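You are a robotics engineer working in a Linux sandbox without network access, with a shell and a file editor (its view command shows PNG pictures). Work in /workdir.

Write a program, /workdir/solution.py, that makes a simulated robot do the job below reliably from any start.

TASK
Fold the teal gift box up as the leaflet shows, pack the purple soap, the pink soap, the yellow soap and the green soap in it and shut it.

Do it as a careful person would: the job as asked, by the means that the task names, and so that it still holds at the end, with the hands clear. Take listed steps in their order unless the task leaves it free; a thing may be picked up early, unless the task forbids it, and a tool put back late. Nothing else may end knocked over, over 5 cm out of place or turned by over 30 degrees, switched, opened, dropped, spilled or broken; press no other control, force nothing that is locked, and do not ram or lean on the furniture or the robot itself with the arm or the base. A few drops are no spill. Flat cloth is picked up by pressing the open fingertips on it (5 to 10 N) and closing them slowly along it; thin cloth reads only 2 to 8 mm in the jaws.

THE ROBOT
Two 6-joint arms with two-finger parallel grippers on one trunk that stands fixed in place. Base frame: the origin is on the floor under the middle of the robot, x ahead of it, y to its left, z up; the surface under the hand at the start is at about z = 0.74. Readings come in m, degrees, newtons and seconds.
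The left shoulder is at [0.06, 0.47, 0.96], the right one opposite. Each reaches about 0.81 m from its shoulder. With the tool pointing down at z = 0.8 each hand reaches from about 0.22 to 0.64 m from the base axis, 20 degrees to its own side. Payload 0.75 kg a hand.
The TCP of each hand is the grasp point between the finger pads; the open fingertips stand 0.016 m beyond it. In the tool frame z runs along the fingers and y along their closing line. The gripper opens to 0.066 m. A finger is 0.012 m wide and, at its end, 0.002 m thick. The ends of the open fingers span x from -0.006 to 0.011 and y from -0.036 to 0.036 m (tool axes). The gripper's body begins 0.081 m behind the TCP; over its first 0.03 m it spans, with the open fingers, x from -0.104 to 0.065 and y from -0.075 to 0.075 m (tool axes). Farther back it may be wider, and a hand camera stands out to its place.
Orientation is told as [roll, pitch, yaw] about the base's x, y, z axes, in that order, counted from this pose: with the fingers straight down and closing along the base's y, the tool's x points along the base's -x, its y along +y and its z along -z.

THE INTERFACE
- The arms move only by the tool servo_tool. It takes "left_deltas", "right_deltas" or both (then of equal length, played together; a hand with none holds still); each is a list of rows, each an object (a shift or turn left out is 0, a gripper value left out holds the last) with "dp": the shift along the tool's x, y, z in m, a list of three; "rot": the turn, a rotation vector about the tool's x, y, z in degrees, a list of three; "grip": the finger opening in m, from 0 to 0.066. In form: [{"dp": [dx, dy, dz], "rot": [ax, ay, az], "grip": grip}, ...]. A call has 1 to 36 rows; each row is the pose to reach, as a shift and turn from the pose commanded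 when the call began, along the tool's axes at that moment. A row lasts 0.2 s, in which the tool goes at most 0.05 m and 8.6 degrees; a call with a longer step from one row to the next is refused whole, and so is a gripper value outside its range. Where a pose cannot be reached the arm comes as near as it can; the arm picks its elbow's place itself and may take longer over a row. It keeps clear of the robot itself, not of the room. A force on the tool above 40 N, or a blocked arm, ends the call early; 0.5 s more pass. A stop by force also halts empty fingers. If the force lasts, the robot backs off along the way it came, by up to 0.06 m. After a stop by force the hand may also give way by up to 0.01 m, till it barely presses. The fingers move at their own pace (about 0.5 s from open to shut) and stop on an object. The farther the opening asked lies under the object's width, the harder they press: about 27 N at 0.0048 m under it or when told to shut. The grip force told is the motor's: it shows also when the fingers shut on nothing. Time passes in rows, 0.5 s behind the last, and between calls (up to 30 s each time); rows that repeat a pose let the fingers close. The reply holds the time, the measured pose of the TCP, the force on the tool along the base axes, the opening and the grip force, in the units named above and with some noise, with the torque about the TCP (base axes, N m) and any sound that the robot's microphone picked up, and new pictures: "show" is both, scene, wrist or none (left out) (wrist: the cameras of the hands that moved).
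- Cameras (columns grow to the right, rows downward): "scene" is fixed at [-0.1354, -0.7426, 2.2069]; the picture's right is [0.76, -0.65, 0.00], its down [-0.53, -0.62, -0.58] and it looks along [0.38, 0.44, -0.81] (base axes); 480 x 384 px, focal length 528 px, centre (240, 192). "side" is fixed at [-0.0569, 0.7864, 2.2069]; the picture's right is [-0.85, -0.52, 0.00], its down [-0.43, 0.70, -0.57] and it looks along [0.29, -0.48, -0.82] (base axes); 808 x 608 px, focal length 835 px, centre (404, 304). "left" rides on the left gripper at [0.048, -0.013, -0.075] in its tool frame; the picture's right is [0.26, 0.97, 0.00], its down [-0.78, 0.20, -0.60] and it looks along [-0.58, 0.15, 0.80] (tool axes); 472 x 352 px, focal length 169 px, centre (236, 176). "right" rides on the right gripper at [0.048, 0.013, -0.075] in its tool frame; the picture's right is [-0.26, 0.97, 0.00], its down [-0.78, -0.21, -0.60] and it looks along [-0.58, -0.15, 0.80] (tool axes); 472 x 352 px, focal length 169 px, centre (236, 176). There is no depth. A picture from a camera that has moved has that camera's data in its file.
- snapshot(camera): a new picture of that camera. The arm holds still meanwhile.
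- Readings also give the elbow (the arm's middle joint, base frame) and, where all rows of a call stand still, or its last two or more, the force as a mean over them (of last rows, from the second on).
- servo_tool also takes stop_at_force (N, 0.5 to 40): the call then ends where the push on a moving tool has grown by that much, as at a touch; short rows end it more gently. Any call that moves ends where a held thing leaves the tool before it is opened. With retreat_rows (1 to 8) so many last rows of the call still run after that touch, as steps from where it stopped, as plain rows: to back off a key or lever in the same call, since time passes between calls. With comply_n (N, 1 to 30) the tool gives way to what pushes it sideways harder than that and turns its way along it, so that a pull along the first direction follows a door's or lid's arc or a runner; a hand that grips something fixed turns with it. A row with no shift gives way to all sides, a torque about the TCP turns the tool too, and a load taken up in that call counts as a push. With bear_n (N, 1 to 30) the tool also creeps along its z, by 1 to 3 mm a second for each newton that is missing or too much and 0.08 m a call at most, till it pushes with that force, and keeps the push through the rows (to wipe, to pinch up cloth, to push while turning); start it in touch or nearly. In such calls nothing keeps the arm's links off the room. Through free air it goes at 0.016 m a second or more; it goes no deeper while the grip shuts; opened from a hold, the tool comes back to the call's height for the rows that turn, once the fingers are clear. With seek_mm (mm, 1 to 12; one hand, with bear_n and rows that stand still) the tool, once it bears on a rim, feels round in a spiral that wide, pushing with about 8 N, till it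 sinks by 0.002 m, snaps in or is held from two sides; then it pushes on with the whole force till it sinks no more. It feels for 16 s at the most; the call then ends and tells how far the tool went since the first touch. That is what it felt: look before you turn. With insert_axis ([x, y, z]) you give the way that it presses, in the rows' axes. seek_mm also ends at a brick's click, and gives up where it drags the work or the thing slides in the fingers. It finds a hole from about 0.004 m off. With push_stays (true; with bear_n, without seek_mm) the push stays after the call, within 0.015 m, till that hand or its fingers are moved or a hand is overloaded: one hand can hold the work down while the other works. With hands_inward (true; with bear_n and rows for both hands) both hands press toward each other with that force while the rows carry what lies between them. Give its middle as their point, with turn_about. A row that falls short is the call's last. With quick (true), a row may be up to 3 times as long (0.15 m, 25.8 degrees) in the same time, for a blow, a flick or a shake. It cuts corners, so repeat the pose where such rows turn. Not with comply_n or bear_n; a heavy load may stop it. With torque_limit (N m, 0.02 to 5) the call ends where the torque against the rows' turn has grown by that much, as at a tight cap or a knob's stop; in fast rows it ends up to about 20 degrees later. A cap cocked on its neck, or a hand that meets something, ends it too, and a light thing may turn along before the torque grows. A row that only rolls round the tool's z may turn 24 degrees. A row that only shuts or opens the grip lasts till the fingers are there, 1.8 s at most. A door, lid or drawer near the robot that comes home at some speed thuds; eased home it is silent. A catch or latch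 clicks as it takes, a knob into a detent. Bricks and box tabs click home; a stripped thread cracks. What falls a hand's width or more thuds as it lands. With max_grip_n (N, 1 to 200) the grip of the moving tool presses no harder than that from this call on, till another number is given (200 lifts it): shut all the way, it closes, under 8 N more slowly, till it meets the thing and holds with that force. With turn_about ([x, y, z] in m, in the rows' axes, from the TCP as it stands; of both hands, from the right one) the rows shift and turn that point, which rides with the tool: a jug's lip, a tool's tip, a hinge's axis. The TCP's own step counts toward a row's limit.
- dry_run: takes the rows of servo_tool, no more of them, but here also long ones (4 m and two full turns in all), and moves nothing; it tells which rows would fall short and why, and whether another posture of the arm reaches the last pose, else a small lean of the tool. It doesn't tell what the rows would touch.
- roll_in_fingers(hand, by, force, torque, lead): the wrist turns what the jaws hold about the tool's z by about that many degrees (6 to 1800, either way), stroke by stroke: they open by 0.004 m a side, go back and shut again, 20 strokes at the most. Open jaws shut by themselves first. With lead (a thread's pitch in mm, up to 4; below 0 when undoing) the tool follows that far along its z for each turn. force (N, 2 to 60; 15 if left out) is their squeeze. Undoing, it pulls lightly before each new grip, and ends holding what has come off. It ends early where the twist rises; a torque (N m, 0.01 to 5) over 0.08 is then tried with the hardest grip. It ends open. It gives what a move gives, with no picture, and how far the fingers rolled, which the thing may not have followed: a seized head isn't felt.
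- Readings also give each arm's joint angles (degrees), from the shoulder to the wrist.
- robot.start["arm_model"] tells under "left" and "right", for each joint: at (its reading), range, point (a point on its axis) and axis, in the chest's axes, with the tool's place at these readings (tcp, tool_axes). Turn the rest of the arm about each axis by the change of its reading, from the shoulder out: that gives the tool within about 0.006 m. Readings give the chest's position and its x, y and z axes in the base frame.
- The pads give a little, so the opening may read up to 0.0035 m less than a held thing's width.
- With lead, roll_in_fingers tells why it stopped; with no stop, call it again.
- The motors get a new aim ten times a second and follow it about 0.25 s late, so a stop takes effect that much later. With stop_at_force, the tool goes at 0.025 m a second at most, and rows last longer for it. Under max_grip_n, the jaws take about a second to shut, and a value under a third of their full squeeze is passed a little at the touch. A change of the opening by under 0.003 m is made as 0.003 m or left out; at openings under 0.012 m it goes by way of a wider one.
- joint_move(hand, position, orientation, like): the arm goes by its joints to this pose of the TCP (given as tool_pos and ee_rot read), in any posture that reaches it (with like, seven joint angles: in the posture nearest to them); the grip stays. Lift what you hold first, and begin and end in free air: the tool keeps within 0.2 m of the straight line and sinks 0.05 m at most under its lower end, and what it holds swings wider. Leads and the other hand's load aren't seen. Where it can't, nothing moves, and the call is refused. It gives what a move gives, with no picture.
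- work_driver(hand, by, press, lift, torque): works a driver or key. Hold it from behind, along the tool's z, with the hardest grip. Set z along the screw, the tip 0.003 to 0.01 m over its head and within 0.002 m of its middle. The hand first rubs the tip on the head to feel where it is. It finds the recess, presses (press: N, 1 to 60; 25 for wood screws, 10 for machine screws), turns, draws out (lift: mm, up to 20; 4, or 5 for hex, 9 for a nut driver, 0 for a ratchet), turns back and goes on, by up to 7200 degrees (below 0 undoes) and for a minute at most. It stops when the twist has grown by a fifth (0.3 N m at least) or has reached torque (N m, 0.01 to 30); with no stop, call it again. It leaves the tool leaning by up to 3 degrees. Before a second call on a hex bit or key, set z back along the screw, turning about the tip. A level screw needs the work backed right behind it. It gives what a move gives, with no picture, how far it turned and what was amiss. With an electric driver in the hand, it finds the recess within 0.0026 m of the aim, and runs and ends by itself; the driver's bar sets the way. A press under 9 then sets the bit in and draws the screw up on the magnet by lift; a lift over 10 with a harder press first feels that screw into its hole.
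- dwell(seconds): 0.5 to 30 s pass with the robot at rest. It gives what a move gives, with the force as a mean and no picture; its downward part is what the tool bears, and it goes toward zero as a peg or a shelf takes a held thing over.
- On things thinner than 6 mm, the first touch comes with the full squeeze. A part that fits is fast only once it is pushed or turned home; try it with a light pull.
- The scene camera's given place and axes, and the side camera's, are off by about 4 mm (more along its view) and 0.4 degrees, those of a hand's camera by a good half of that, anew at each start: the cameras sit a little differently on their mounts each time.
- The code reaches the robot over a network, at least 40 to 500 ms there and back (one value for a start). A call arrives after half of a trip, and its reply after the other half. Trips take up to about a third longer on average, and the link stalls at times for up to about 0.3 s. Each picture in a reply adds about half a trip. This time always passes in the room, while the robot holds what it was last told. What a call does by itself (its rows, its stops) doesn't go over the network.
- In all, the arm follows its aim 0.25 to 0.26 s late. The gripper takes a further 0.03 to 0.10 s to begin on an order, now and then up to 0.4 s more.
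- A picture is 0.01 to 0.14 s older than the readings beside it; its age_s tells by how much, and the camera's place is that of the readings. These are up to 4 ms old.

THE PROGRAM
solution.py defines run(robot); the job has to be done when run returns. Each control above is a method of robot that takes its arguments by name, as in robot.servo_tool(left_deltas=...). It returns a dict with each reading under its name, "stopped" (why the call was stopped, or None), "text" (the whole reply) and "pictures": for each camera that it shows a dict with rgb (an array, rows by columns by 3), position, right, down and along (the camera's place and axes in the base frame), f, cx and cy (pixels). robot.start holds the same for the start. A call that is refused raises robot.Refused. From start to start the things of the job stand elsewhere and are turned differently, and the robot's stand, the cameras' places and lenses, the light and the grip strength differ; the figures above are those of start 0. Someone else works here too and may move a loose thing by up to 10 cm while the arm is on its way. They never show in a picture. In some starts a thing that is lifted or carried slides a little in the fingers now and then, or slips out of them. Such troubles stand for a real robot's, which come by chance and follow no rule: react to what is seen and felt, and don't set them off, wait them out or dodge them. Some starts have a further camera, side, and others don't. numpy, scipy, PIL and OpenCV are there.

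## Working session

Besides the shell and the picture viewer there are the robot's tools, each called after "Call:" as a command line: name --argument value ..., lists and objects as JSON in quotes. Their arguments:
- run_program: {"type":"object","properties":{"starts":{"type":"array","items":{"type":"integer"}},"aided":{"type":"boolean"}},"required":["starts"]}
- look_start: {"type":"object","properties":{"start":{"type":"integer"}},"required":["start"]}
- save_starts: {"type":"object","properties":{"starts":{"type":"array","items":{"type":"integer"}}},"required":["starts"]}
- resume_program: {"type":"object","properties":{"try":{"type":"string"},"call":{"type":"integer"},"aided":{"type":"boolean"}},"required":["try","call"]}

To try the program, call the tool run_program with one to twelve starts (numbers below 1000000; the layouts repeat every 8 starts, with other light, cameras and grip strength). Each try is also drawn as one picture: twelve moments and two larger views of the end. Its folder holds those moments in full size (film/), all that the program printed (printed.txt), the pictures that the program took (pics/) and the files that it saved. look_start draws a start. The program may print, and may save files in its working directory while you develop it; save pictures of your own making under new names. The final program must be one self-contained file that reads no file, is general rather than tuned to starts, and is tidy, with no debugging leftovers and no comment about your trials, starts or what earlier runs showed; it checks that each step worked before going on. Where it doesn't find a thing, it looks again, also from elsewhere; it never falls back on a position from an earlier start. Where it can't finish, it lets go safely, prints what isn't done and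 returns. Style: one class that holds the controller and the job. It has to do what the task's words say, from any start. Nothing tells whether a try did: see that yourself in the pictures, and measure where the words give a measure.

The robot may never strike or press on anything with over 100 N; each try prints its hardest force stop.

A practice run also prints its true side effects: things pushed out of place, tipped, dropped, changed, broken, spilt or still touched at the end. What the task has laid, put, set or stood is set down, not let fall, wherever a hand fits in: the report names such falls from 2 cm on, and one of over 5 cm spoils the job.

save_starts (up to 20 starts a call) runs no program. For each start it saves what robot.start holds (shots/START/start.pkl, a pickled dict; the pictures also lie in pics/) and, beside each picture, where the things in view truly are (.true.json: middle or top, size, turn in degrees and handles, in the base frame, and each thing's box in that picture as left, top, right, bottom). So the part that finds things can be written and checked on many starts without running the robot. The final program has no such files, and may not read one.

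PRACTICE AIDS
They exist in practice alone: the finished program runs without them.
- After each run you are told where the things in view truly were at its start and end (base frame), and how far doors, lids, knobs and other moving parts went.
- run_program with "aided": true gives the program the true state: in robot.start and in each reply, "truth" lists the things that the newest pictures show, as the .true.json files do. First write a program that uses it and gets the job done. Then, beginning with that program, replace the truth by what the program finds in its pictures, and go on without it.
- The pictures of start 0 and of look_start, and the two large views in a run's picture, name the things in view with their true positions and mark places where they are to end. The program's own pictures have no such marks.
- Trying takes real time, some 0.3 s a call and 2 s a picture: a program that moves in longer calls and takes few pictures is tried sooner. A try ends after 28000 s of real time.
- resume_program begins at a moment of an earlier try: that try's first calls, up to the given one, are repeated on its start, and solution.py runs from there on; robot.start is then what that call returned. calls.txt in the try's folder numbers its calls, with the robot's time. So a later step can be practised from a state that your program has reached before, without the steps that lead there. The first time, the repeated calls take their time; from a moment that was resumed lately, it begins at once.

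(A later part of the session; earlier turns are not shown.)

Call:
resume_program --try "045_start5" --call 137 --aided true

```text
start 5: the program ran to its end; ended at 564 s after 37 calls; force stops 0; side effects: none; picture: runs/046_start5/film.png
truly, at the start (base frame, m): teal gift box middle [0.403, 0.03, 0.741], turned -87.0 degrees; purple soap middle [0.4, 0.305, 0.749], turned -98.0 degrees; teal gift box inside top [0.404, 0.03, 0.743], turned -87.0 degrees; pink soap middle [0.583, 0.272, 0.749], turned -66.0 degrees; yellow soap middle [0.308, -0.215, 0.749], turned -73.0 degrees; green soap middle [0.587, -0.198, 0.749], turned -85.0 degrees; teal gift box right front ear middle [0.329, -0.106, 0.741], turned to 0.0 degrees (shut 90.0, open 0.0); teal gift box right side middle [0.41, -0.102, 0.741], turned to 0.0 degrees (shut 90.0, open 0.0); teal gift box left side middle [0.395, 0.162, 0.741], turned to 0.0 degrees (shut 90.0, open 0.0); teal gift box left front ear middle [0.314, 0.157, 0.741], turned to 0.0 degrees (shut 90.0, open 0.0); teal gift box front wall middle [0.323, 0.025, 0.741], turned to -0.0 degrees (shut 90.0, open 0.0); teal gift box wall top middle [0.299, 0.024, 0.741], turned to -0.0 degrees (shut 90.0, open 0.0); teal gift box left back ear middle [0.474, 0.166, 0.741], turned to 0.0 degrees (shut 90.0, open 0.0); teal gift box right back ear middle [0.489, -0.097, 0.741], turned to 0.0 degrees (shut 90.0, open 0.0); teal gift box inner wall middle [0.276, 0.023, 0.741], turned to -0.0 degrees (shut 90.0, open 0.0); teal gift box back wall middle [0.482, 0.034, 0.741], turned to -0.0 degrees (shut 90.0, open 0.0)
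truly, at the end (base frame, m): teal gift box middle [0.324, 0.006, 0.741], turned -89.0 degrees; purple soap middle [0.4, 0.305, 0.749], turned -98.0 degrees; teal gift box inside top [0.326, 0.006, 0.743], turned -89.0 degrees; pink soap middle [0.583, 0.272, 0.749], turned -66.0 degrees; yellow soap middle [0.358, -0.292, 0.749], turned -89.0 degrees; green soap middle [0.587, -0.198, 0.749], turned -85.0 degrees; teal gift box left side middle [0.323, 0.117, 0.762], turned to 89.7 degrees (shut 90.0, open 0.0); teal gift box right side middle [0.325, -0.106, 0.762], turned to 89.7 degrees (shut 90.0, open 0.0); teal gift box left back ear middle [0.381, 0.095, 0.762], turned to 85.4 degrees (shut 90.0, open 0.0); teal gift box right back ear middle [0.383, -0.082, 0.762], turned to 85.6 degrees (shut 90.0, open 0.0); teal gift box left front ear middle [0.267, 0.091, 0.762], turned to 89.5 degrees (shut 90.0, open 0.0); teal gift box left lid wing middle [0.478, 0.13, 0.761], turned to 0.4 degrees (shut 90.0, open 0.0); teal gift box right lid wing middle [0.48, -0.114, 0.761], turned to 0.4 degrees (shut 90.0, open 0.0); teal gift box wall top middle [0.268, 0.005, 0.783], turned to 90.1 degrees (shut 90.0, open 0.0); teal gift box back wall middle [0.404, 0.007, 0.746], turned to 11.2 degrees (shut 90.0, open 0.0); teal gift box inner wall middle [0.272, 0.005, 0.762], turned to 88.9 degrees (shut 90.0, open 0.0)
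truly, parts that move: teal gift box right front ear turns from 90 (shut) to 0 (open) degrees: 0 at the start, 0 to 89.5 on the way, 89.5 at the end; teal gift box right side turns from 90 (shut) to 0 (open) degrees: 0 at the start, 0 to 89.7 on the way, 89.7 at the end; teal gift box left side turns from 90 (shut) to 0 (open) degrees: 0 at the start, 0 to 89.7 on the way, 89.7 at the end; teal gift box left front ear turns from 90 (shut) to 0 (open) degrees: 0 at the start, 0 to 89.5 on the way, 89.5 at the end; teal gift box front wall turns from 90 (shut) to 0 (open) degrees: -0 at the start, -0 to 90.6 on the way, 89.3 at the end; teal gift box wall top turns from 90 (shut) to 0 (open) degrees: -0 at the start, -0 to 92.5 on the way, 90.1 at the end; teal gift box left back ear turns from 90 (shut) to 0 (open) degrees: 0 at the start, 0 to 85.5 on the way, 85.4 at the end; teal gift box right back ear turns from 90 (shut) to 0 (open) degrees: 0 at the start, 0 to 85.7 on the way, 85.6 at the end
142 look lr n 503 moved [0.5 0.7 0.4] err [-0.8  0.4  0.2] back=11~1(11.2) lid=0~1(0.2) 0.7s
144 look lr n 493 moved [-60.5  49.9  -9.9] err [-1.3  0.3  0.2] back=11~1(11.2) lid=0~1(0.2) 0.6s
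146 look l n 153 moved [ 2.8 -4.5  0.3] err [ 1.5 -4.2  0.5]  0.2s
149 look r n 209 moved [-1.4 11.4 -0.8] err [ 0.2  7.2 -0.3]  0.2s
152 look l n 154 moved [ 1.8 -4.7 -0. ] err [ 2.   2.6 -0.3]  0.2s
155 look r n 185 moved [-1.9 -3.9  0.9] err [ 0.  -1.4  0.6]  0.1s
158 look l n 76 moved [ 2.6  4.6 -0.8] err [ 2.7  3.1 -0.2]  0.2s
161 look r n 81 moved [-0.8 -5.1  0.7] err [ 1.9 -2.   0.5]  0.2s
164 look l n 64 moved [ 0.9  2.2 -0.4] err [2.7 0.1 0.1]  0.2s
167 look r n 68 moved [ 0.3 -0.2  0.1] err [3.1 0.1 0.3]  0.1s
170 look l n 78 moved [-3.5  2.  -0.7] err [-0.6  2.  -0.6]  0.2s
173 look r n 86 moved [ 0.4 -3.6  1.1] err [-0.1 -1.5  0.6]  0.2s
```

```bash
cd /workdir; ls; ls dev; wc -l dev/p*.py dev/dbg.py
```

```text
__pycache__
dev
pics
runs
shots
solution.py
start0
base0.py
calan.py
calfit.py
dbg.py
dry.py
e1.py
e10.py
e11.py
e12.py
e13.py
e13a.py
e14.py
e15.py
e16.py
e17.py
e2.py
e3.py
e4.py
e5.py
e6.py
e7.py
e8.py
e8a.py
e9.py
fing.py
fingba.py
geo.py
kin.py
lagv.py
mk.sh
model.py
old_p2_cal.txt
p0_head.py
p1_arm.py
p2_cal.py
p3_job.py
p4_fold.py
q.py
stiff.py
stiff2.py
stiff3.py
topv.py
v.py
  174 dev/p0_head.py
  239 dev/p1_arm.py
  239 dev/p2_cal.py
   28 dev/p3_job.py
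  212 dev/p4_fold.py
   90 dev/dbg.py
  982 total
```

```bash
cd /workdir; cat dev/p0_head.py dev/p1_arm.py
```

```text
import re

import cv2
import numpy as np
from scipy.ndimage import map_coordinates
from scipy.optimize import least_squares
from scipy.spatial.transform import Rotation

HANDS = ("left", "right")
SIGN = {"left": 1, "right": -1}
OTHER = {"left": "right", "right": "left"}
X, Y, Z = np.eye(3)
DOWN = np.diag([-1.0, 1.0, -1.0])  # tool axes at roll, pitch, yaw = 0
TIP = np.array([0.0015, 0.0, 0.016])  # middle of the fingertips, tool frame
OPEN = 0.066
CARD = 0.003
STIFFNESS = np.array([0.75, 4.8, 5.0, 0.5, 0.9, 0.2])  # of the joints, N m per degree

# How far joint offsets (degrees), the box (m, degrees) and a single picture's camera (mm, degrees) may be off.
SURVEY_SPREAD = {"offset": [1, 1, 1, 3, 3, 3], "box": [0.01, 0.01, 0.003, 2], "camera": [1.2] * 3 + [0.25] * 3}
LOOK_SPREAD = {"offset": [0.2, 0.2, 0.2, 0.5, 0.5, 0.5], "box": [0.01, 0.01, 0.0002, 4], "camera": [0.3] * 3 + [0.1] * 3}

# Silhouette edges of the +y finger (tool frame, y counted from the jaw face).
FINGER_EDGES = np.array([
    [[-0.0012, 0.0001, 0.0160], [-0.0204, 0.0054, -0.0366]],
    [[-0.0018, 0.0002, 0.0150], [0.0040, 0.0001, 0.0165]],
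    [[0.0074, 0.0034, 0.0186], [0.0174, 0.0222, -0.0284]],
    [[-0.0186, 0.0079, -0.0590], [-0.0186, 0.0079, -0.0694]]])


def turn(axis, degrees):
    axis = np.asarray(axis, float)
    return Rotation.from_rotvec(np.radians(degrees) * axis / np.linalg.norm(axis)).as_matrix()


def from_vector(vector):
    return Rotation.from_rotvec(vector).as_matrix()


def to_vector(matrix):
    return Rotation.from_matrix(matrix).as_rotvec()


def mirrored(points):
    return [(x, -y) for x, y in points[::-1]]


def blank_panels():
    """The cut pattern in the box frame (x toward the lid, y to the left):
    name -> (parent, point on the crease, crease axis, outline)."""
    def whole(half):
        return half + mirrored(half)

    panels = {
        "base": (None, None, None, whole([(-0.0592, 0.1114), (0.0592, 0.1114)])),
        "front": ("base", (-0.0592, 0), Y, whole([(-0.1002, 0.1114), (-0.0592, 0.1114)])),
        "top": ("front", (-0.1002, 0), Y, whole([(-0.1069, 0.109), (-0.1002, 0.109)])),
        "inner": ("top", (-0.1069, 0), Y, whole([(-0.145, 0.1067), (-0.1069, 0.109)])),
        "back": ("base", (0.0592, 0), -Y, whole([(0.0592, 0.1114), (0.1003, 0.1114)])),
        "lid": ("back", (0.1003, 0), -Y, whole([(0.1003, 0.108), (0.2087, 0.108)])),
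        "tuck": ("lid", (0.2087, 0), -Y, whole([(0.2087, 0.1017), (0.2407, 0.091)]))}
    for hand, sign in SIGN.items():
        put = list if sign > 0 else mirrored
        side = hand + " side"
        ear = [(0.0557, 0.1145), (0.0557, 0.151), (0.086, 0.151), (0.106, 0.140), (0.106, 0.1145)]
        panels[side] = ("base", (0, sign * 0.1114), sign * X, put(
            [(-0.0557, 0.1114), (-0.0557, 0.1528), (0.0557, 0.1528), (0.0557, 0.1114)]))
        panels[hand + " front ear"] = (side, (-0.0557, 0), Y, put([(-x, y) for x, y in ear[::-1]]))
        panels[hand + " back ear"] = (side, (0.0557, 0), -Y, put(ear))
        panels[hand + " wing"] = ("lid", (0, sign * 0.107), sign * X, put(
            [(0.106, 0.107), (0.1123, 0.121), (0.1267, 0.1317), (0.1443, 0.140),
             (0.189, 0.140), (0.2017, 0.107)]))
    return panels


def blank_map():
    """Each panel's number, from 1, on a 1 mm grid about the box frame's origin."""
    grid = np.zeros((1000, 1000), np.uint8)
    for number, (*_, outline) in enumerate(PANELS.values(), 1):
        cv2.fillPoly(grid, [np.round((np.array(outline)[:, ::-1] + 0.5) * 16000).astype(np.int32)], number, shift=4)
    return grid


def blank_rims():
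    """Points round every panel: the panel's index, the point and the outward normal."""
    rims = []
    for index, (*_, outline) in enumerate(PANELS.values()):
        for start, end in zip(np.array(outline), np.roll(outline, -1, 0)):
            length = np.linalg.norm(end - start)
            along = (end - start) / length
            for point in start + np.arange(0.003, length - 0.002, 0.004)[:, None] * along:
                on_tab = point[0] < -0.14 and 0.04 < abs(point[1]) < 0.082
                if not on_tab:
                    rims.append((index, [*point, 0], [-along[1], along[0], 0]))
    return [np.array(column) for column in zip(*rims)]


PANELS = blank_panels()
BLANK = blank_map()
RIMS = blank_rims()


def panel_poses(folds):
    """Rotation and shift of each panel in the box frame for these crease angles."""
    poses = {}
    for name, (parent, point, axis, _) in PANELS.items():
        if parent is None:
            poses[name] = (np.eye(3), np.zeros(3))
            continue
        rotation = turn(axis, folds.get(name, 0.0))
        pivot = np.array([*point, CARD / 2])
        outer, shift = poses[parent]
        poses[name] = (outer @ rotation, outer @ (pivot - rotation @ pivot) + shift)
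    return poses


def placed_panels(box, folds):
    """Rotations and shifts of all panels in the base frame."""
    rotations, shifts = (np.array(column) for column in zip(*panel_poses(folds).values()))
    axes = turn(Z, box[3])
    return axes @ rotations, shifts @ axes.T + box[:3]


def rays_through(view, pixels):
    return np.concatenate([(pixels - view["centre"]) / view["f"], np.ones_like(pixels[..., :1])], -1) @ view["axes"]


def covered(view, pixels, panels):
    """Which of these pixels show the card."""
    rotations, shifts = panels
    eyes = np.einsum("pij,pi->pj", rotations, view["position"] - shifts)[:, None]
    ways = rays_through(view, pixels) @ rotations
    reach = (CARD / 2 - eyes[..., 2]) / (ways[..., 2] + 1e-12)
    cells = np.clip((eyes[..., :2] + reach[..., None] * ways[..., :2]) * 1000 + 500.5, 0, 999).astype(int)
    return ((BLANK[cells[..., 0], cells[..., 1]] == np.arange(1, len(shifts) + 1)[:, None]) & (reach > 0)).any(0)


def project(view, points):
    local = (points - view["position"]) @ view["axes"].T
    depth = np.maximum(local[..., 2:], 1e-3)
    return view["centre"] + view["f"] * local[..., :2] / depth


def on_level(view, pixels, height):
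    rays = rays_through(view, pixels)
    return view["position"] + rays * (height - view["position"][2]) / np.minimum(rays[..., 2:], -1e-3)


def profiles(image, pixels, normals, offsets):
    """The image sampled along a short line through each pixel."""
    at = pixels[:, None] + offsets[None, :, None] * normals[:, None] - 0.5
    return map_coordinates(image, [at[..., 1], at[..., 0]], order=1, cval=np.nan)


def peaks(score, offsets):
    """Height and sub-sample place of each row's highest peak."""
    rows = np.arange(len(score))
    best = score.argmax(1)
    inner = np.clip(best, 2, score.shape[1] - 3)
    height = score[rows, best] * (best == inner)
    near = np.arange(-2, 3)
    weight = np.maximum(score[rows[:, None], inner[:, None] + near] - 0.6 * height[:, None], 1e-9)
    return height, (weight * offsets[inner[:, None] + near]).sum(1) / weight.sum(1)


def soften(residual, scale):
    """Residuals whose squares give a Cauchy loss."""
    return np.sign(residual) * scale * np.sqrt(np.log1p((residual / scale) ** 2))


class Trouble(Exception):
    """A step of the job did not work."""


class BoxPacker:
    def __init__(self, robot):
        self.robot = robot
        self.reading = robot.start
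        self.chain = {hand: self.load_chain(robot.start["arm_model"][hand]) for hand in HANDS}
        self.offset = {hand: np.zeros(6) for hand in HANDS}  # true minus read joint angles
        self.calibrated = dict(self.offset)  # the offsets as the survey found them
        self.mount = {hand: np.zeros(6) for hand in HANDS}  # hand camera's error on its mount
        self.grip = {hand: robot.start[hand + "_gripper_width"] for hand in HANDS}
        self.aim, self.command, self.heading, self.goal = {}, {}, {}, {}
        self.lag_data = {hand: [] for hand in HANDS}
        self.lag = {hand: self.fit_lag(hand) for hand in HANDS}
        for hand in HANDS:
            self.resync(hand)
        self.box = np.zeros(4)  # x, y, z of the floor panel's middle, and its yaw
        self.folds = {}

    # ---- arm kinematics ----

    def load_chain(self, model):
        used = [0, 1, 3, 4, 5, 6]
        chest = np.array(self.reading["chest position"])
        axis = np.array(model["axis"])[used]
        return {"at": np.array(model["at"])[used], "range": np.array(model["range"])[used],
                "point": np.array(model["point"])[used] + chest,
                "axis": axis / np.linalg.norm(axis, axis=1)[:, None],
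                "tcp": np.array(model["tcp"]) + chest,
                "tool": Rotation.from_matrix(np.array(model["tool_axes"]).T).as_matrix()}

    def links(self, hand, joints):
        """TCP, tool axes, and a point and the axis of each joint."""
        chain = self.chain[hand]
        turns = from_vector(chain["axis"] * np.radians(joints - chain["at"])[:, None])
        rotation, shift, points, axes = np.eye(3), np.zeros(3), [], []
        for point, axis, local in zip(chain["point"], chain["axis"], turns):
            points.append(rotation @ point + shift)
            axes.append(rotation @ axis)
            shift = rotation @ (point - local @ point) + shift
            rotation = rotation @ local
        return rotation @ chain["tcp"] + shift, rotation @ chain["tool"], np.array(points), np.array(axes)

    def solve_joints(self, hand, position, rotation, seed):
        """Joint angles near the seed for a TCP pose, and whether the arm can take them."""
        joints = np.array(seed, float)
        for _ in range(60):
            at, tool, points, axes = self.links(hand, joints)
            error = np.r_[position - at, to_vector(rotation @ tool.T)]
            if np.abs(error).max() < 1e-5:
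                break
            jacobian = np.vstack([np.cross(axes, at - points).T, axes.T])
            step = np.degrees(np.linalg.solve(jacobian.T @ jacobian + 1e-6 * np.eye(6), jacobian.T @ error))
            joints += step * min(1.0, 15.0 / np.abs(step).max())
        low, high = self.chain[hand]["range"].T
        inside = np.all(joints > low + 3) and np.all(joints < high - 3) and joints[2] > 20
        return joints, bool(inside and np.abs(error).max() < 1e-3)

    def read_pose(self, hand):
        rotation = Rotation.from_euler("xyz", self.reading[hand + "_ee_rot"], degrees=True).as_matrix()
        return np.array(self.reading[hand + "_tool_pos"]), rotation @ DOWN

    def read_joints(self, hand):
        coarse = np.array(self.reading[hand + "_joint angles"])[[0, 1, 3, 4, 5, 6]]
        return self.solve_joints(hand, *self.read_pose(hand), coarse)[0]

    def true_pose(self, hand, joints=None):
        joints = self.read_joints(hand) if joints is None else joints
        return self.links(hand, joints + self.offset[hand])[:2]

    # ---- soft joints: sag and friction are learned and fed forward ----

    def lag_terms(self, hand, joints, heading):
        """Per joint: its gravity load, the way it last moved, and a constant."""
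        at, tool, points, axes = self.links(hand, joints)
        masses = [(1, 0.8, 0.3 * points[1] + 0.7 * points[2]), (2, 0.32, 0.4 * points[2] + 0.6 * points[3]),
                  (3, 0.41, 0.3 * points[3] + 0.7 * points[4]), (4, 0.12, 0.5 * (points[4] + points[5])),
                  (5, 0.75, at + tool @ [-0.012, 0, -0.105])]
        load = np.zeros(6)
        for last, mass, centre in masses:
            arm = np.cross(centre - points[:last + 1], -9.81 * mass * Z)
            load[:last + 1] += (arm * axes[:last + 1]).sum(1)
        return np.stack([load, -heading, np.ones(6)], 1)

    def fit_lag(self, hand):
        prior = np.array([[0, 0.1, 0], [0.14, 0.75, 0], [0.11, 0.4, 0], [0, 0.15, 0], [0, 0.15, 0], [0, 0.15, 0]])
        spread = np.array([[0.01, 0.1, 0.2], [0.05, 0.3, 0.5], [0.05, 0.2, 0.3],
                           [0.2, 0.1, 0.2], [0.2, 0.1, 0.2], [0.01, 0.1, 0.2]])
        fitted = []
        for j in range(6):
            rows = [terms[j] / 0.15 for terms, _ in self.lag_data[hand][-25:]]
            values = [lag[j] / 0.15 for _, lag in self.lag_data[hand][-25:]]
            rows += list(np.diag(1 / spread[j]))
            values += list(prior[j] / spread[j])
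            fitted.append(np.linalg.lstsq(np.array(rows), np.array(values), rcond=None)[0])
        return np.array(fitted)

    def resync(self, hand):
        """Start afresh from the measured pose, as the robot does after a stop."""
        self.aim[hand] = self.read_joints(hand)
        self.command[hand] = self.links(hand, self.aim[hand])[:2]
        self.heading[hand] = np.zeros(6)
        self.rebase(hand)

    def call(self, control, **arguments):
        reply = getattr(self.robot, control)(**arguments)
        if control != "snapshot":
            self.reading = reply
        return reply

    def play(self, tracks, hold=1, show="none", free=False, **options):
        """Run both hands' lists of (read joint angles, grip, the joints' give), one row each."""
        commands = {}
        for hand, track in tracks.items():
            commands[hand] = []
            for joints, grip, give in track:
                self.heading[hand] = np.clip(self.heading[hand] + (joints - self.aim[hand]) / 0.08, -1, 1)
                self.aim[hand], self.grip[hand] = joints, grip
                lag = (self.lag_terms(hand, joints, self.heading[hand]) * self.lag[hand]).sum(1)
                commands[hand].append((*self.links(hand, joints + give - lag)[:2], grip))
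            commands[hand] += commands[hand][-1:] * hold
        count, first = len(next(iter(commands.values()))), 0
        while first < count:
            rows = {}
            for hand, poses in commands.items():
                origin, axes = self.command[hand]
                rows[hand + "_deltas"] = [
                    {"dp": (axes.T @ (position - origin)).tolist(),
                     "rot": np.degrees(to_vector(axes.T @ rotation)).tolist(), "grip": float(grip)}
                    for position, rotation, grip in poses[first:first + 36]]
            reply = self.call("servo_tool", show=show if first + 36 >= count else "none", **rows, **options)
            if reply["stopped"] and "left the tool" in reply["stopped"]:
                first += int(re.search(r"row (\d+)", reply["stopped"]).group(1))
                first = min(first, count - 1)
                for hand in HANDS:
                    commands.setdefault(hand, [(*self.command[hand], self.grip[hand])] * count)
                    self.command[hand] = self.read_pose(hand)
            elif reply["stopped"] or "out of reach" in reply["text"]:
                for hand in HANDS if reply["stopped"] else commands:
                    self.resync(hand)
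                raise Trouble("the arm was stopped: " + str(reply["stopped"] or "out of reach"))
            else:
                first = min(first + 36, count)
                self.command.update({hand: poses[first - 1][:2] for hand, poses in commands.items()})
        if free:
            for hand in tracks:
                self.learn_lag(hand)
        return reply

    def learn_lag(self, hand):
        joints = self.read_joints(hand)
        lag = joints - self.solve_joints(hand, *self.command[hand], joints)[0]
        if np.abs(lag).max() < 4:
            self.lag_data[hand].append((self.lag_terms(hand, joints, self.heading[hand]), lag))
            self.lag[hand] = self.fit_lag(hand)

    def give(self, hand, joints, force):
        """By how much the joints give when the fingertips push with this force."""
        at, tool, points, axes = self.links(hand, joints)
        return np.cross(axes, at + tool @ TIP - points) @ force / STIFFNESS

    def tilt_and_roll(self, hand, start, goal):
        """The turn between two goals as a tilt and a roll, taken the way round that the wrist allows."""
        change = start[1].T @ goal[1]
        axis = np.cross(Z, change[:, 2])
        tilt = axis * np.arccos(np.clip(change[2, 2], -1, 1)) / (np.linalg.norm(axis) + 1e-12)
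        roll = to_vector(from_vector(-tilt) @ change)[2]
        if abs(roll) > 1:
            joints = self.solve_joints(hand, goal[0], start[1] @ from_vector(tilt), start[4])[0]
            sense = np.sign(self.links(hand, joints)[3][5] @ goal[1][:, 2])
            if abs(joints[5] + sense * np.degrees(roll)) > 180:
                roll -= np.sign(roll) * 2 * np.pi
        return tilt, roll * Z

    def follow(self, paths, step=0.025, swing=5.5, **options):
        """Lead the hands in step through lists of goals (true TCP position, rotation, grip, push)."""
        length = max(len(path) for path in paths.values())
        last = {hand: self.goal[hand] for hand in paths}
        tracks = {hand: [] for hand in paths}
        for index in range(length):
            goals = {hand: path[min(index, len(path) - 1)] for hand, path in paths.items()}
            tips = {hand: (last[hand][0] + last[hand][1] @ TIP, goals[hand][0] + goals[hand][1] @ TIP) for hand in paths}
            turns = {hand: self.tilt_and_roll(hand, last[hand], goals[hand]) for hand in paths}
            count = 1 + int(max(max(np.linalg.norm(tips[hand][1] - tips[hand][0]) / step,
                                    np.degrees(np.linalg.norm(sum(turns[hand]))) / swing,
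                                    np.linalg.norm(goals[hand][3] - last[hand][3]) / 2.1) for hand in paths))
            for hand, (position, rotation, grip, push) in goals.items():
                _, from_rotation, from_grip, from_push, joints = last[hand]
                grip = from_grip if grip is None else grip
                for part in np.arange(1, count + 1) / count:
                    axes = from_rotation @ from_vector(turns[hand][0] * part) @ from_vector(turns[hand][1] * part)
                    tip = tips[hand][0] + (tips[hand][1] - tips[hand][0]) * part
                    joints, possible = self.solve_joints(hand, tip - axes @ TIP, axes, joints)
                    if not possible:
                        raise Trouble("the %s hand cannot reach %s" % (hand, np.round(position, 3)))
                    give = self.give(hand, joints, from_push + (push - from_push) * part)
                    tracks[hand].append((joints - self.offset[hand], from_grip + (grip - from_grip) * part, give))
                last[hand] = (position, rotation, grip, push, joints)
        self.goal.update(last)
        return self.play(tracks, **options)

    def rebase(self, hand):
        """Take the joints' present aim as the goal to go on from."""
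        joints = self.aim[hand] + self.offset[hand]
        self.goal[hand] = (*self.links(hand, joints)[:2], self.grip[hand], np.zeros(3), joints)

    # ---- poses in the box frame, given for the left hand and mirrored for the right ----

    def box_frame(self, frame=None):
        frame = self.box if frame is None else frame
        return turn(Z, frame[3]), frame[:3]

    def pose(self, hand, tip, yaw=-90.0, lean=0.0, toward=90.0, grip=None, finger=0, push=(0, 0, 0), frame=None):
        """The goal that puts the fingertips' middle (or finger +1 or -1) at tip. The tool
        is turned by yaw, then its wrist leans by lean toward that compass direction."""
        mirror = np.diag([1.0, SIGN[hand], 1.0])
        rotation = turn(turn(Z, toward) @ Y, lean) @ turn(Z, yaw) @ DOWN
        width = self.grip[hand] if grip is None else grip
        position = np.asarray(tip, float) - rotation @ (TIP + finger * width / 2 * Y)
        axes, origin = self.box_frame(frame)
        return origin + axes @ mirror @ position, axes @ mirror @ rotation @ mirror, grip, axes @ mirror @ push

    def tip(self, hand, finger=0):
        """Where the fingertips are now, in that hand's (mirrored) box frame."""
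        position, rotation = self.true_pose(hand)
        width = self.reading[hand + "_gripper_width"]
        point = position + rotation @ (TIP + SIGN[hand] * finger * width / 2 * Y)
        axes, origin = self.box_frame()
        return axes.T @ (point - origin) * [1, SIGN[hand], 1]

    def raised(self, goal, height):
        """The goal without push, lifted till both open fingertips are that high over the table."""
        position, rotation, grip = goal[:3]
        lowest = (position + rotation @ TIP)[2] - abs(rotation[2, 1]) * OPEN / 2 - self.box[2]
        return position + max(height - lowest, 0) * Z, rotation, grip, np.zeros(3)

    def travel(self, goals, height=0.07, **options):
        """Bring the hands to these goals by way of that height."""
        paths = {hand: [self.raised(self.goal[hand], height), self.raised(goal, height), goal]
                 for hand, goal in goals.items()}
        return self.follow(paths, free=True, **options)
```

```bash
cd /workdir; cat dev/p2_cal.py dev/p3_job.py
```

```text
    # ---- cameras ----

    @staticmethod
    def nominal_mount(hand):
        sign = SIGN[hand]
        return (np.array([0.0474, -sign * 0.0127, -0.0746]),
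                np.array([[sign * 0.2565, 0.9665, 0.0], [-0.7755, sign * 0.2058, -0.5968],
                          [-0.5768, sign * 0.1531, 0.8024]]))

    def shot(self, camera, reply=None):
        """A picture with what is needed to place its camera."""
        picture = (reply or self.call("snapshot", camera=camera))["pictures"][camera]
        shot = {"camera": camera, "rgb": picture["rgb"], "f": picture["f"],
                "centre": np.array([picture["cx"], picture["cy"]], float),
                "position": np.array(picture["position"]),
                "axes": np.array([picture["right"], picture["down"], picture["along"]])}
        if camera in HANDS:
            shot["joints"] = self.read_joints(camera)
            shot["width"] = self.reading[camera + "_gripper_width"]
        return shot

    def tool_view(self, shot, mount):
        position, axes = self.nominal_mount(shot["camera"])
        return dict(shot, position=position + mount[:3] / 1000, axes=axes @ from_vector(np.radians(mount[3:])).T)

    def view(self, shot, offset=None, error=None):
        """The shot with its camera where it truly was; error is a further shift (mm) and turn (degrees)."""
        hand = shot["camera"]
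        position, axes = shot["position"], shot["axes"]
        if hand in HANDS:
            local = self.tool_view(shot, self.mount[hand])
            at, tool = self.links(hand, shot["joints"] + (self.offset[hand] if offset is None else offset))[:2]
            position, axes = at + tool @ local["position"], local["axes"] @ tool.T
        if error is not None:
            position, axes = position + error[:3] / 1000, axes @ from_vector(np.radians(error[3:])).T
        return dict(shot, position=position, axes=axes)

    def calibrate_mount(self, hand, shots):
        """Find how the hand camera sits on its mount from the outline of the open fingers."""
        points, along, inside = [], [], []
        for sign in (1, -1):
            for (start, end), count in zip(FINGER_EDGES, (24, 4, 20, 6)):
                flip, jaw = np.array([1, sign, 1]), shots[0]["width"] / 2 * Y
                points += [(start + part * (end - start) + jaw) * flip for part in np.linspace(0, 1, count)]
                along += [(end - start) * flip * 0.01] * count
                inside += [(np.array([0, 0.006, min(-0.01, start[2] - 0.005)]) + jaw) * flip] * count
        points, along, inside = np.array(points), np.array(along), np.array(inside)

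        def outline(mount):
            view = self.tool_view(shots[0], mount)
            pixels = project(view, points)
            normals = (project(view, points + along) - pixels) @ [[0, 1], [-1, 0]]
            normals *= np.sign(((pixels - project(view, inside)) * normals).sum(1))[:, None]
            return pixels, normals / np.linalg.norm(normals, axis=1)[:, None]

        mount = np.zeros(6)
        for reach in (16, 10, 5, 3, 2):
            pixels, normals = outline(mount)
            offsets = np.arange(-reach - 3, reach + 3.01, 0.25)
            found = []
            for shot in shots:
                light = profiles(shot["rgb"] @ np.float32([0.3, 0.59, 0.11]), pixels, normals, offsets)
                rise = np.nan_to_num(light[:, 16:-8] - light[:, 8:-16]) * (light[:, :-24] < 90)
                height, place = peaks(rise, offsets[12:-12])
                found.append((pixels + place[:, None] * normals, height > 20))

            def residuals(trial):
                at, across = outline(trial)
                gaps = [((target - at) * across).sum(1)[good] for target, good in found]
                return np.r_[soften(np.concatenate(gaps) / 0.5, max(reach / 3, 1)), trial / [2, 2, 2, 0.25, 0.25, 0.25]]

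            mount = least_squares(residuals, mount).x
        self.mount[hand] = mount

    # ---- the flat blank ----

    @staticmethod
    def colours(rgb):
        """How teal and how much like bare wood each pixel is."""
        red, green, blue = np.moveaxis(rgb.astype(np.float32), 2, 0)
        total = red + green + blue + 30
        teal = (np.minimum(green, blue) - red - 1.5 * np.maximum(green - blue - 0.04 * total, 0)) / total
        return teal, np.minimum((red - blue) / total, (red - 70) / 300)

    @staticmethod
    def blank_distance():
        """Signed distance to the flat blank's outline on a 1 mm grid about the box frame's origin."""
        mask = cv2.morphologyEx((BLANK > 0).astype(np.uint8), cv2.MORPH_CLOSE, np.ones((5, 5), np.uint8))
        return (cv2.distanceTransform(1 - mask, cv2.DIST_L2, 5) - cv2.distanceTransform(mask, cv2.DIST_L2, 5)) / 1000

    def find_blank(self, shots):
        """The blank's rough place: where it covers the most teal and the least wood in the fixed cameras."""
        cell, height = 0.004, self.box[2]
        grid = np.stack(np.meshgrid(np.arange(0, 0.9, cell), np.arange(-0.6, 0.6, cell), [height], indexing="ij"), -1)
        score = 0
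        for shot in shots:
            teal, wood = self.colours(shot["rgb"])
            pixels = project(shot, grid[:, :, 0]).astype(np.float32) - 0.5
            vote = (teal > 0.06).astype(np.float32) - (wood > 0.08)
            score = score + cv2.remap(vote, pixels[..., 0], pixels[..., 1], cv2.INTER_LINEAR)
        distance = self.blank_distance()
        local = np.stack(np.meshgrid(*[np.arange(-75, 76) * cell] * 2, indexing="ij"), -1)
        best = (-np.inf, None)
        for yaw in range(-90, 91, 2):
            index = np.round(local @ turn(Z, yaw)[:2, :2] * 1000 + 500).astype(int)
            gap = distance[index[..., 0], index[..., 1]]
            pattern = ((gap < 0) - 1.0 * ((gap >= 0) & (gap < 0.015))).astype(np.float32)
            match = cv2.filter2D(score, -1, pattern, borderType=cv2.BORDER_CONSTANT) / (gap < 0).sum()
            if match.max() > best[0]:
                best = (match.max(), np.r_[grid[np.unravel_index(match.argmax(), match.shape)][0], yaw])
        return best[1] if best[0] > 0.35 else None

    def rough_offsets(self, hand, shots):
        """Joint offsets that lay the border between teal and wood roughly on the blank's outline."""
        distance = self.blank_distance()
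        axes, origin = self.box_frame()
        borders = []
        for shot in shots:
            teal, wood = self.colours(shot["rgb"])
            near_wood = cv2.dilate((wood > 0.08).astype(np.uint8), np.ones((5, 5), np.uint8)) > 0
            pixels = np.argwhere((teal > 0.06) & near_wood)[::8, ::-1] + 0.5
            spots = on_level(self.view(shot), pixels, origin[2] + CARD)
            borders.append(pixels[np.linalg.norm(spots - origin, axis=1) < 0.33])

        def residuals(offset, scale):
            gaps = []
            for shot, pixels in zip(shots, borders):
                local = (on_level(self.view(shot, offset), pixels, origin[2] + CARD) - origin) @ axes
                gaps.append(map_coordinates(distance, local[:, :2].T * 1000 + 500, order=1, mode="nearest"))
            return np.r_[soften(np.concatenate(gaps) / 0.01, scale), offset / [1, 1, 1, 3, 3, 3]]

        for scale in (3, 1, 0.4):
            self.offset[hand] = least_squares(residuals, self.offset[hand], args=(scale,), diff_step=None).x

    # ---- following the box as it is folded ----

    def search_box(self, shots, unsure):
        """Move the model and its unsure creases till it covers the most teal and the least wood."""
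        samples = []
        for shot in shots:
            teal, wood = self.colours(cv2.resize(shot["rgb"], None, fx=0.2, fy=0.2, interpolation=cv2.INTER_AREA))
            vote = (teal > 0.06).astype(float) - (wood > 0.08)
            samples.append((self.view(shot), np.argwhere(vote)[:, ::-1] * 5 + 2.5, vote[vote != 0]))

        def score(values):
            panels = placed_panels(values[:4], {**self.folds, **dict(zip(unsure, values[4:]))})
            return sum(vote[covered(view, pixels, panels)].sum() for view, pixels, vote in samples)

        values = np.r_[self.box, [self.folds.get(name, 0.0) for name in unsure]]
        steps = np.diag([0.002, 0.002, 0, 1.0] + [3.0] * len(unsure))[np.arange(len(values)) != 2]
        best = score(values)
        for size in (8, 4, 2, 1, 2, 1):
            moved = True
            while moved:
                moved = False
                for step in np.vstack([steps, -steps]) * size:
                    trial = values + step
                    value = score(trial) if np.all(trial[4:] > -5) else best
                    if value > best + 2 * size:
                        best, values, moved = value, trial, True
        self.box = values[:4]
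        self.folds.update(zip(unsure, values[4:]))

    def rim_edges(self, view, panels, reach):
        """The rim points that are seen against the table: panel, point, pixel where it is, edge normal."""
        index, local, outward = RIMS
        rotations, shifts = panels[0][index], panels[1][index]
        above = np.einsum("ni,ni->n", rotations[..., 2], view["position"] - shifts) > CARD / 2
        local = local + CARD * above[:, None] * Z

        def seen(points):
            return project(view, np.einsum("nij,nj->ni", rotations, points) + shifts)
        pixels = seen(local)
        normals = (seen(local + np.cross(outward, Z) * 0.001) - pixels) @ [[0, 1], [-1, 0]]
        normals *= np.sign(((seen(local + outward * 0.001) - pixels) * normals).sum(1))[:, None]
        normals /= np.linalg.norm(normals, axis=1)[:, None] + 1e-12
        strip = np.maximum(((seen(local * [1, 1, 0] + CARD * ~above[:, None] * Z) - pixels) * normals).sum(1), 0)
        beyond = pixels + (strip[:, None] + 3) * normals
        free = ~covered(view, beyond, panels) & ~covered(view, beyond + reach * normals, panels)
        free &= covered(view, pixels - 2.5 * normals, panels)
        offsets = np.arange(-reach - 4, reach + 4.01, 0.5)
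        teal = np.nan_to_num(profiles(self.colours(view["rgb"])[0], pixels, normals, offsets))
        red = np.nan_to_num(profiles(view["rgb"][..., 0].astype(np.float32), beyond, normals, offsets))
        fall = (teal[:, 6:-10] - teal[:, 10:-6]) * (teal[:, 2:-14] > 0.05) * (red[:, 10:-6] > 80)
        height, place = peaks(fall, offsets[8:-8])
        good = free & (height > 0.05)
        return index[good], local[good], (pixels + place[:, None] * normals)[good], normals[good]

    def fit_box(self, shots, unsure, spread, reaches):
        """Fit the box, its unsure creases and the arms' joint offsets to its outline in hand pictures.
        Gives the number of edge points that agree and how well each value is known."""
        count = 16 + len(unsure)
        spread = np.r_[spread["offset"], spread["offset"], spread["box"], [10.0] * len(unsure),
                       np.tile(spread["camera"], len(shots))]
        start = np.r_[self.calibrated["left"], self.calibrated["right"], self.box,
                      [self.folds.get(name, 0.0) for name in unsure], np.zeros(6 * len(shots))]
        used = [np.r_[6 * HANDS.index(shot["camera"]) + np.arange(6), 12:count, count + 6 * number + np.arange(6)]
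                for number, shot in enumerate(shots)]

        def scene(own, shot):
            folds = {**self.folds, **dict(zip(unsure, own[10:]))}
            return self.view(shot, own[:6], own[-6:]), placed_panels(own[6:10], folds)

        def gaps(own, shot, edges):
            (view, (rotations, shifts)), (index, local, pixels, normals) = scene(own, shot), edges
            points = np.einsum("nij,nj->ni", rotations[index], local) + shifts[index]
            return ((project(view, points) - pixels) * normals).sum(1)

        values = np.r_[self.offset["left"], self.offset["right"], start[12:]]
        for reach in reaches:
            found = [self.rim_edges(*scene(values[part], shot), reach) for part, shot in zip(used, shots)]
            for _ in range(3):
                normal, slope, support = np.diag(spread ** -2.0), (values - start) / spread ** 2, 0
                for part, shot, edges in zip(used, shots, found):
                    gap = gaps(values[part], shot, edges)
                    jacobian = np.stack([(gaps(values[part] + nudge, shot, edges) - gap) / nudge.max()
                                         for nudge in np.diag(spread[part]) * 1e-3], 1)
                    weight = 1 / (1 + (gap / (reach / 4)) ** 2)
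                    normal[np.ix_(part, part)] += jacobian.T @ (jacobian * weight[:, None])
                    slope[part] += jacobian.T @ (gap * weight)
                    support += (np.abs(gap) < 1.5).sum()
                values = values - np.linalg.solve(normal, slope)
        for shot, part in zip(shots, used):
            self.offset[shot["camera"]] = values[part[:6]]
        self.box = values[12:16]
        self.folds.update(zip(unsure, values[16:]))
        return support, np.sqrt(np.diag(np.linalg.inv(normal)))[12:count]

    def look(self, hands=HANDS, unsure=()):
        """Find the box and its unsure creases from where the hands are."""
        shots = [self.shot(hand) for hand in hands]
        self.search_box(shots, unsure)
        result = self.fit_box(shots, unsure, LOOK_SPREAD, (8, 4, 2))
        for hand in hands:
            self.rebase(hand)
        return result

    def report(self, *items):
        pass
    # ---- the job ----

    def home(self, hand):
        return np.array([0.30, SIGN[hand] * 0.36, 0.93]), turn(Z, -SIGN[hand] * 45) @ DOWN, OPEN, np.zeros(3)

    def survey(self):
        self.box[2] = 0.74
        self.follow({hand: [self.home(hand)] for hand in HANDS}, free=True)
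        fixed = [self.shot(camera) for camera in ("scene", "side") if camera in self.robot.start["pictures"]]
        self.box = self.find_blank(fixed)
        self.report("rough", self.box)
        shots = []
        for tip, yaw, lean, toward in (((0, 0.15, 0.11), -90, 0, 90), ((-0.1, 0.13, 0.07), -45, 0, 90),
                                       ((0.07, 0.15, 0.07), -135, 15, 135), ((-0.08, 0.12, 0.07), 0, 30, 90),
                                       ((0, 0.16, 0.06), -90, 35, 90)):
            reply = self.follow({hand: [self.pose(hand, tip, yaw, lean, toward)] for hand in HANDS},
                                hold=2, show="wrist", free=True)
            shots += [self.shot(hand, reply) for hand in HANDS]
        for hand in HANDS:
            own = [shot for shot in shots if shot["camera"] == hand]
            self.calibrate_mount(hand, own)
            self.rough_offsets(hand, own)
        self.report("mount", self.mount, self.offset)
        self.report("fit", self.fit_box(shots, (), SURVEY_SPREAD, (10, 6, 3, 2)))
        self.calibrated = dict(self.offset)
        for hand in HANDS:
            self.rebase(hand)
```

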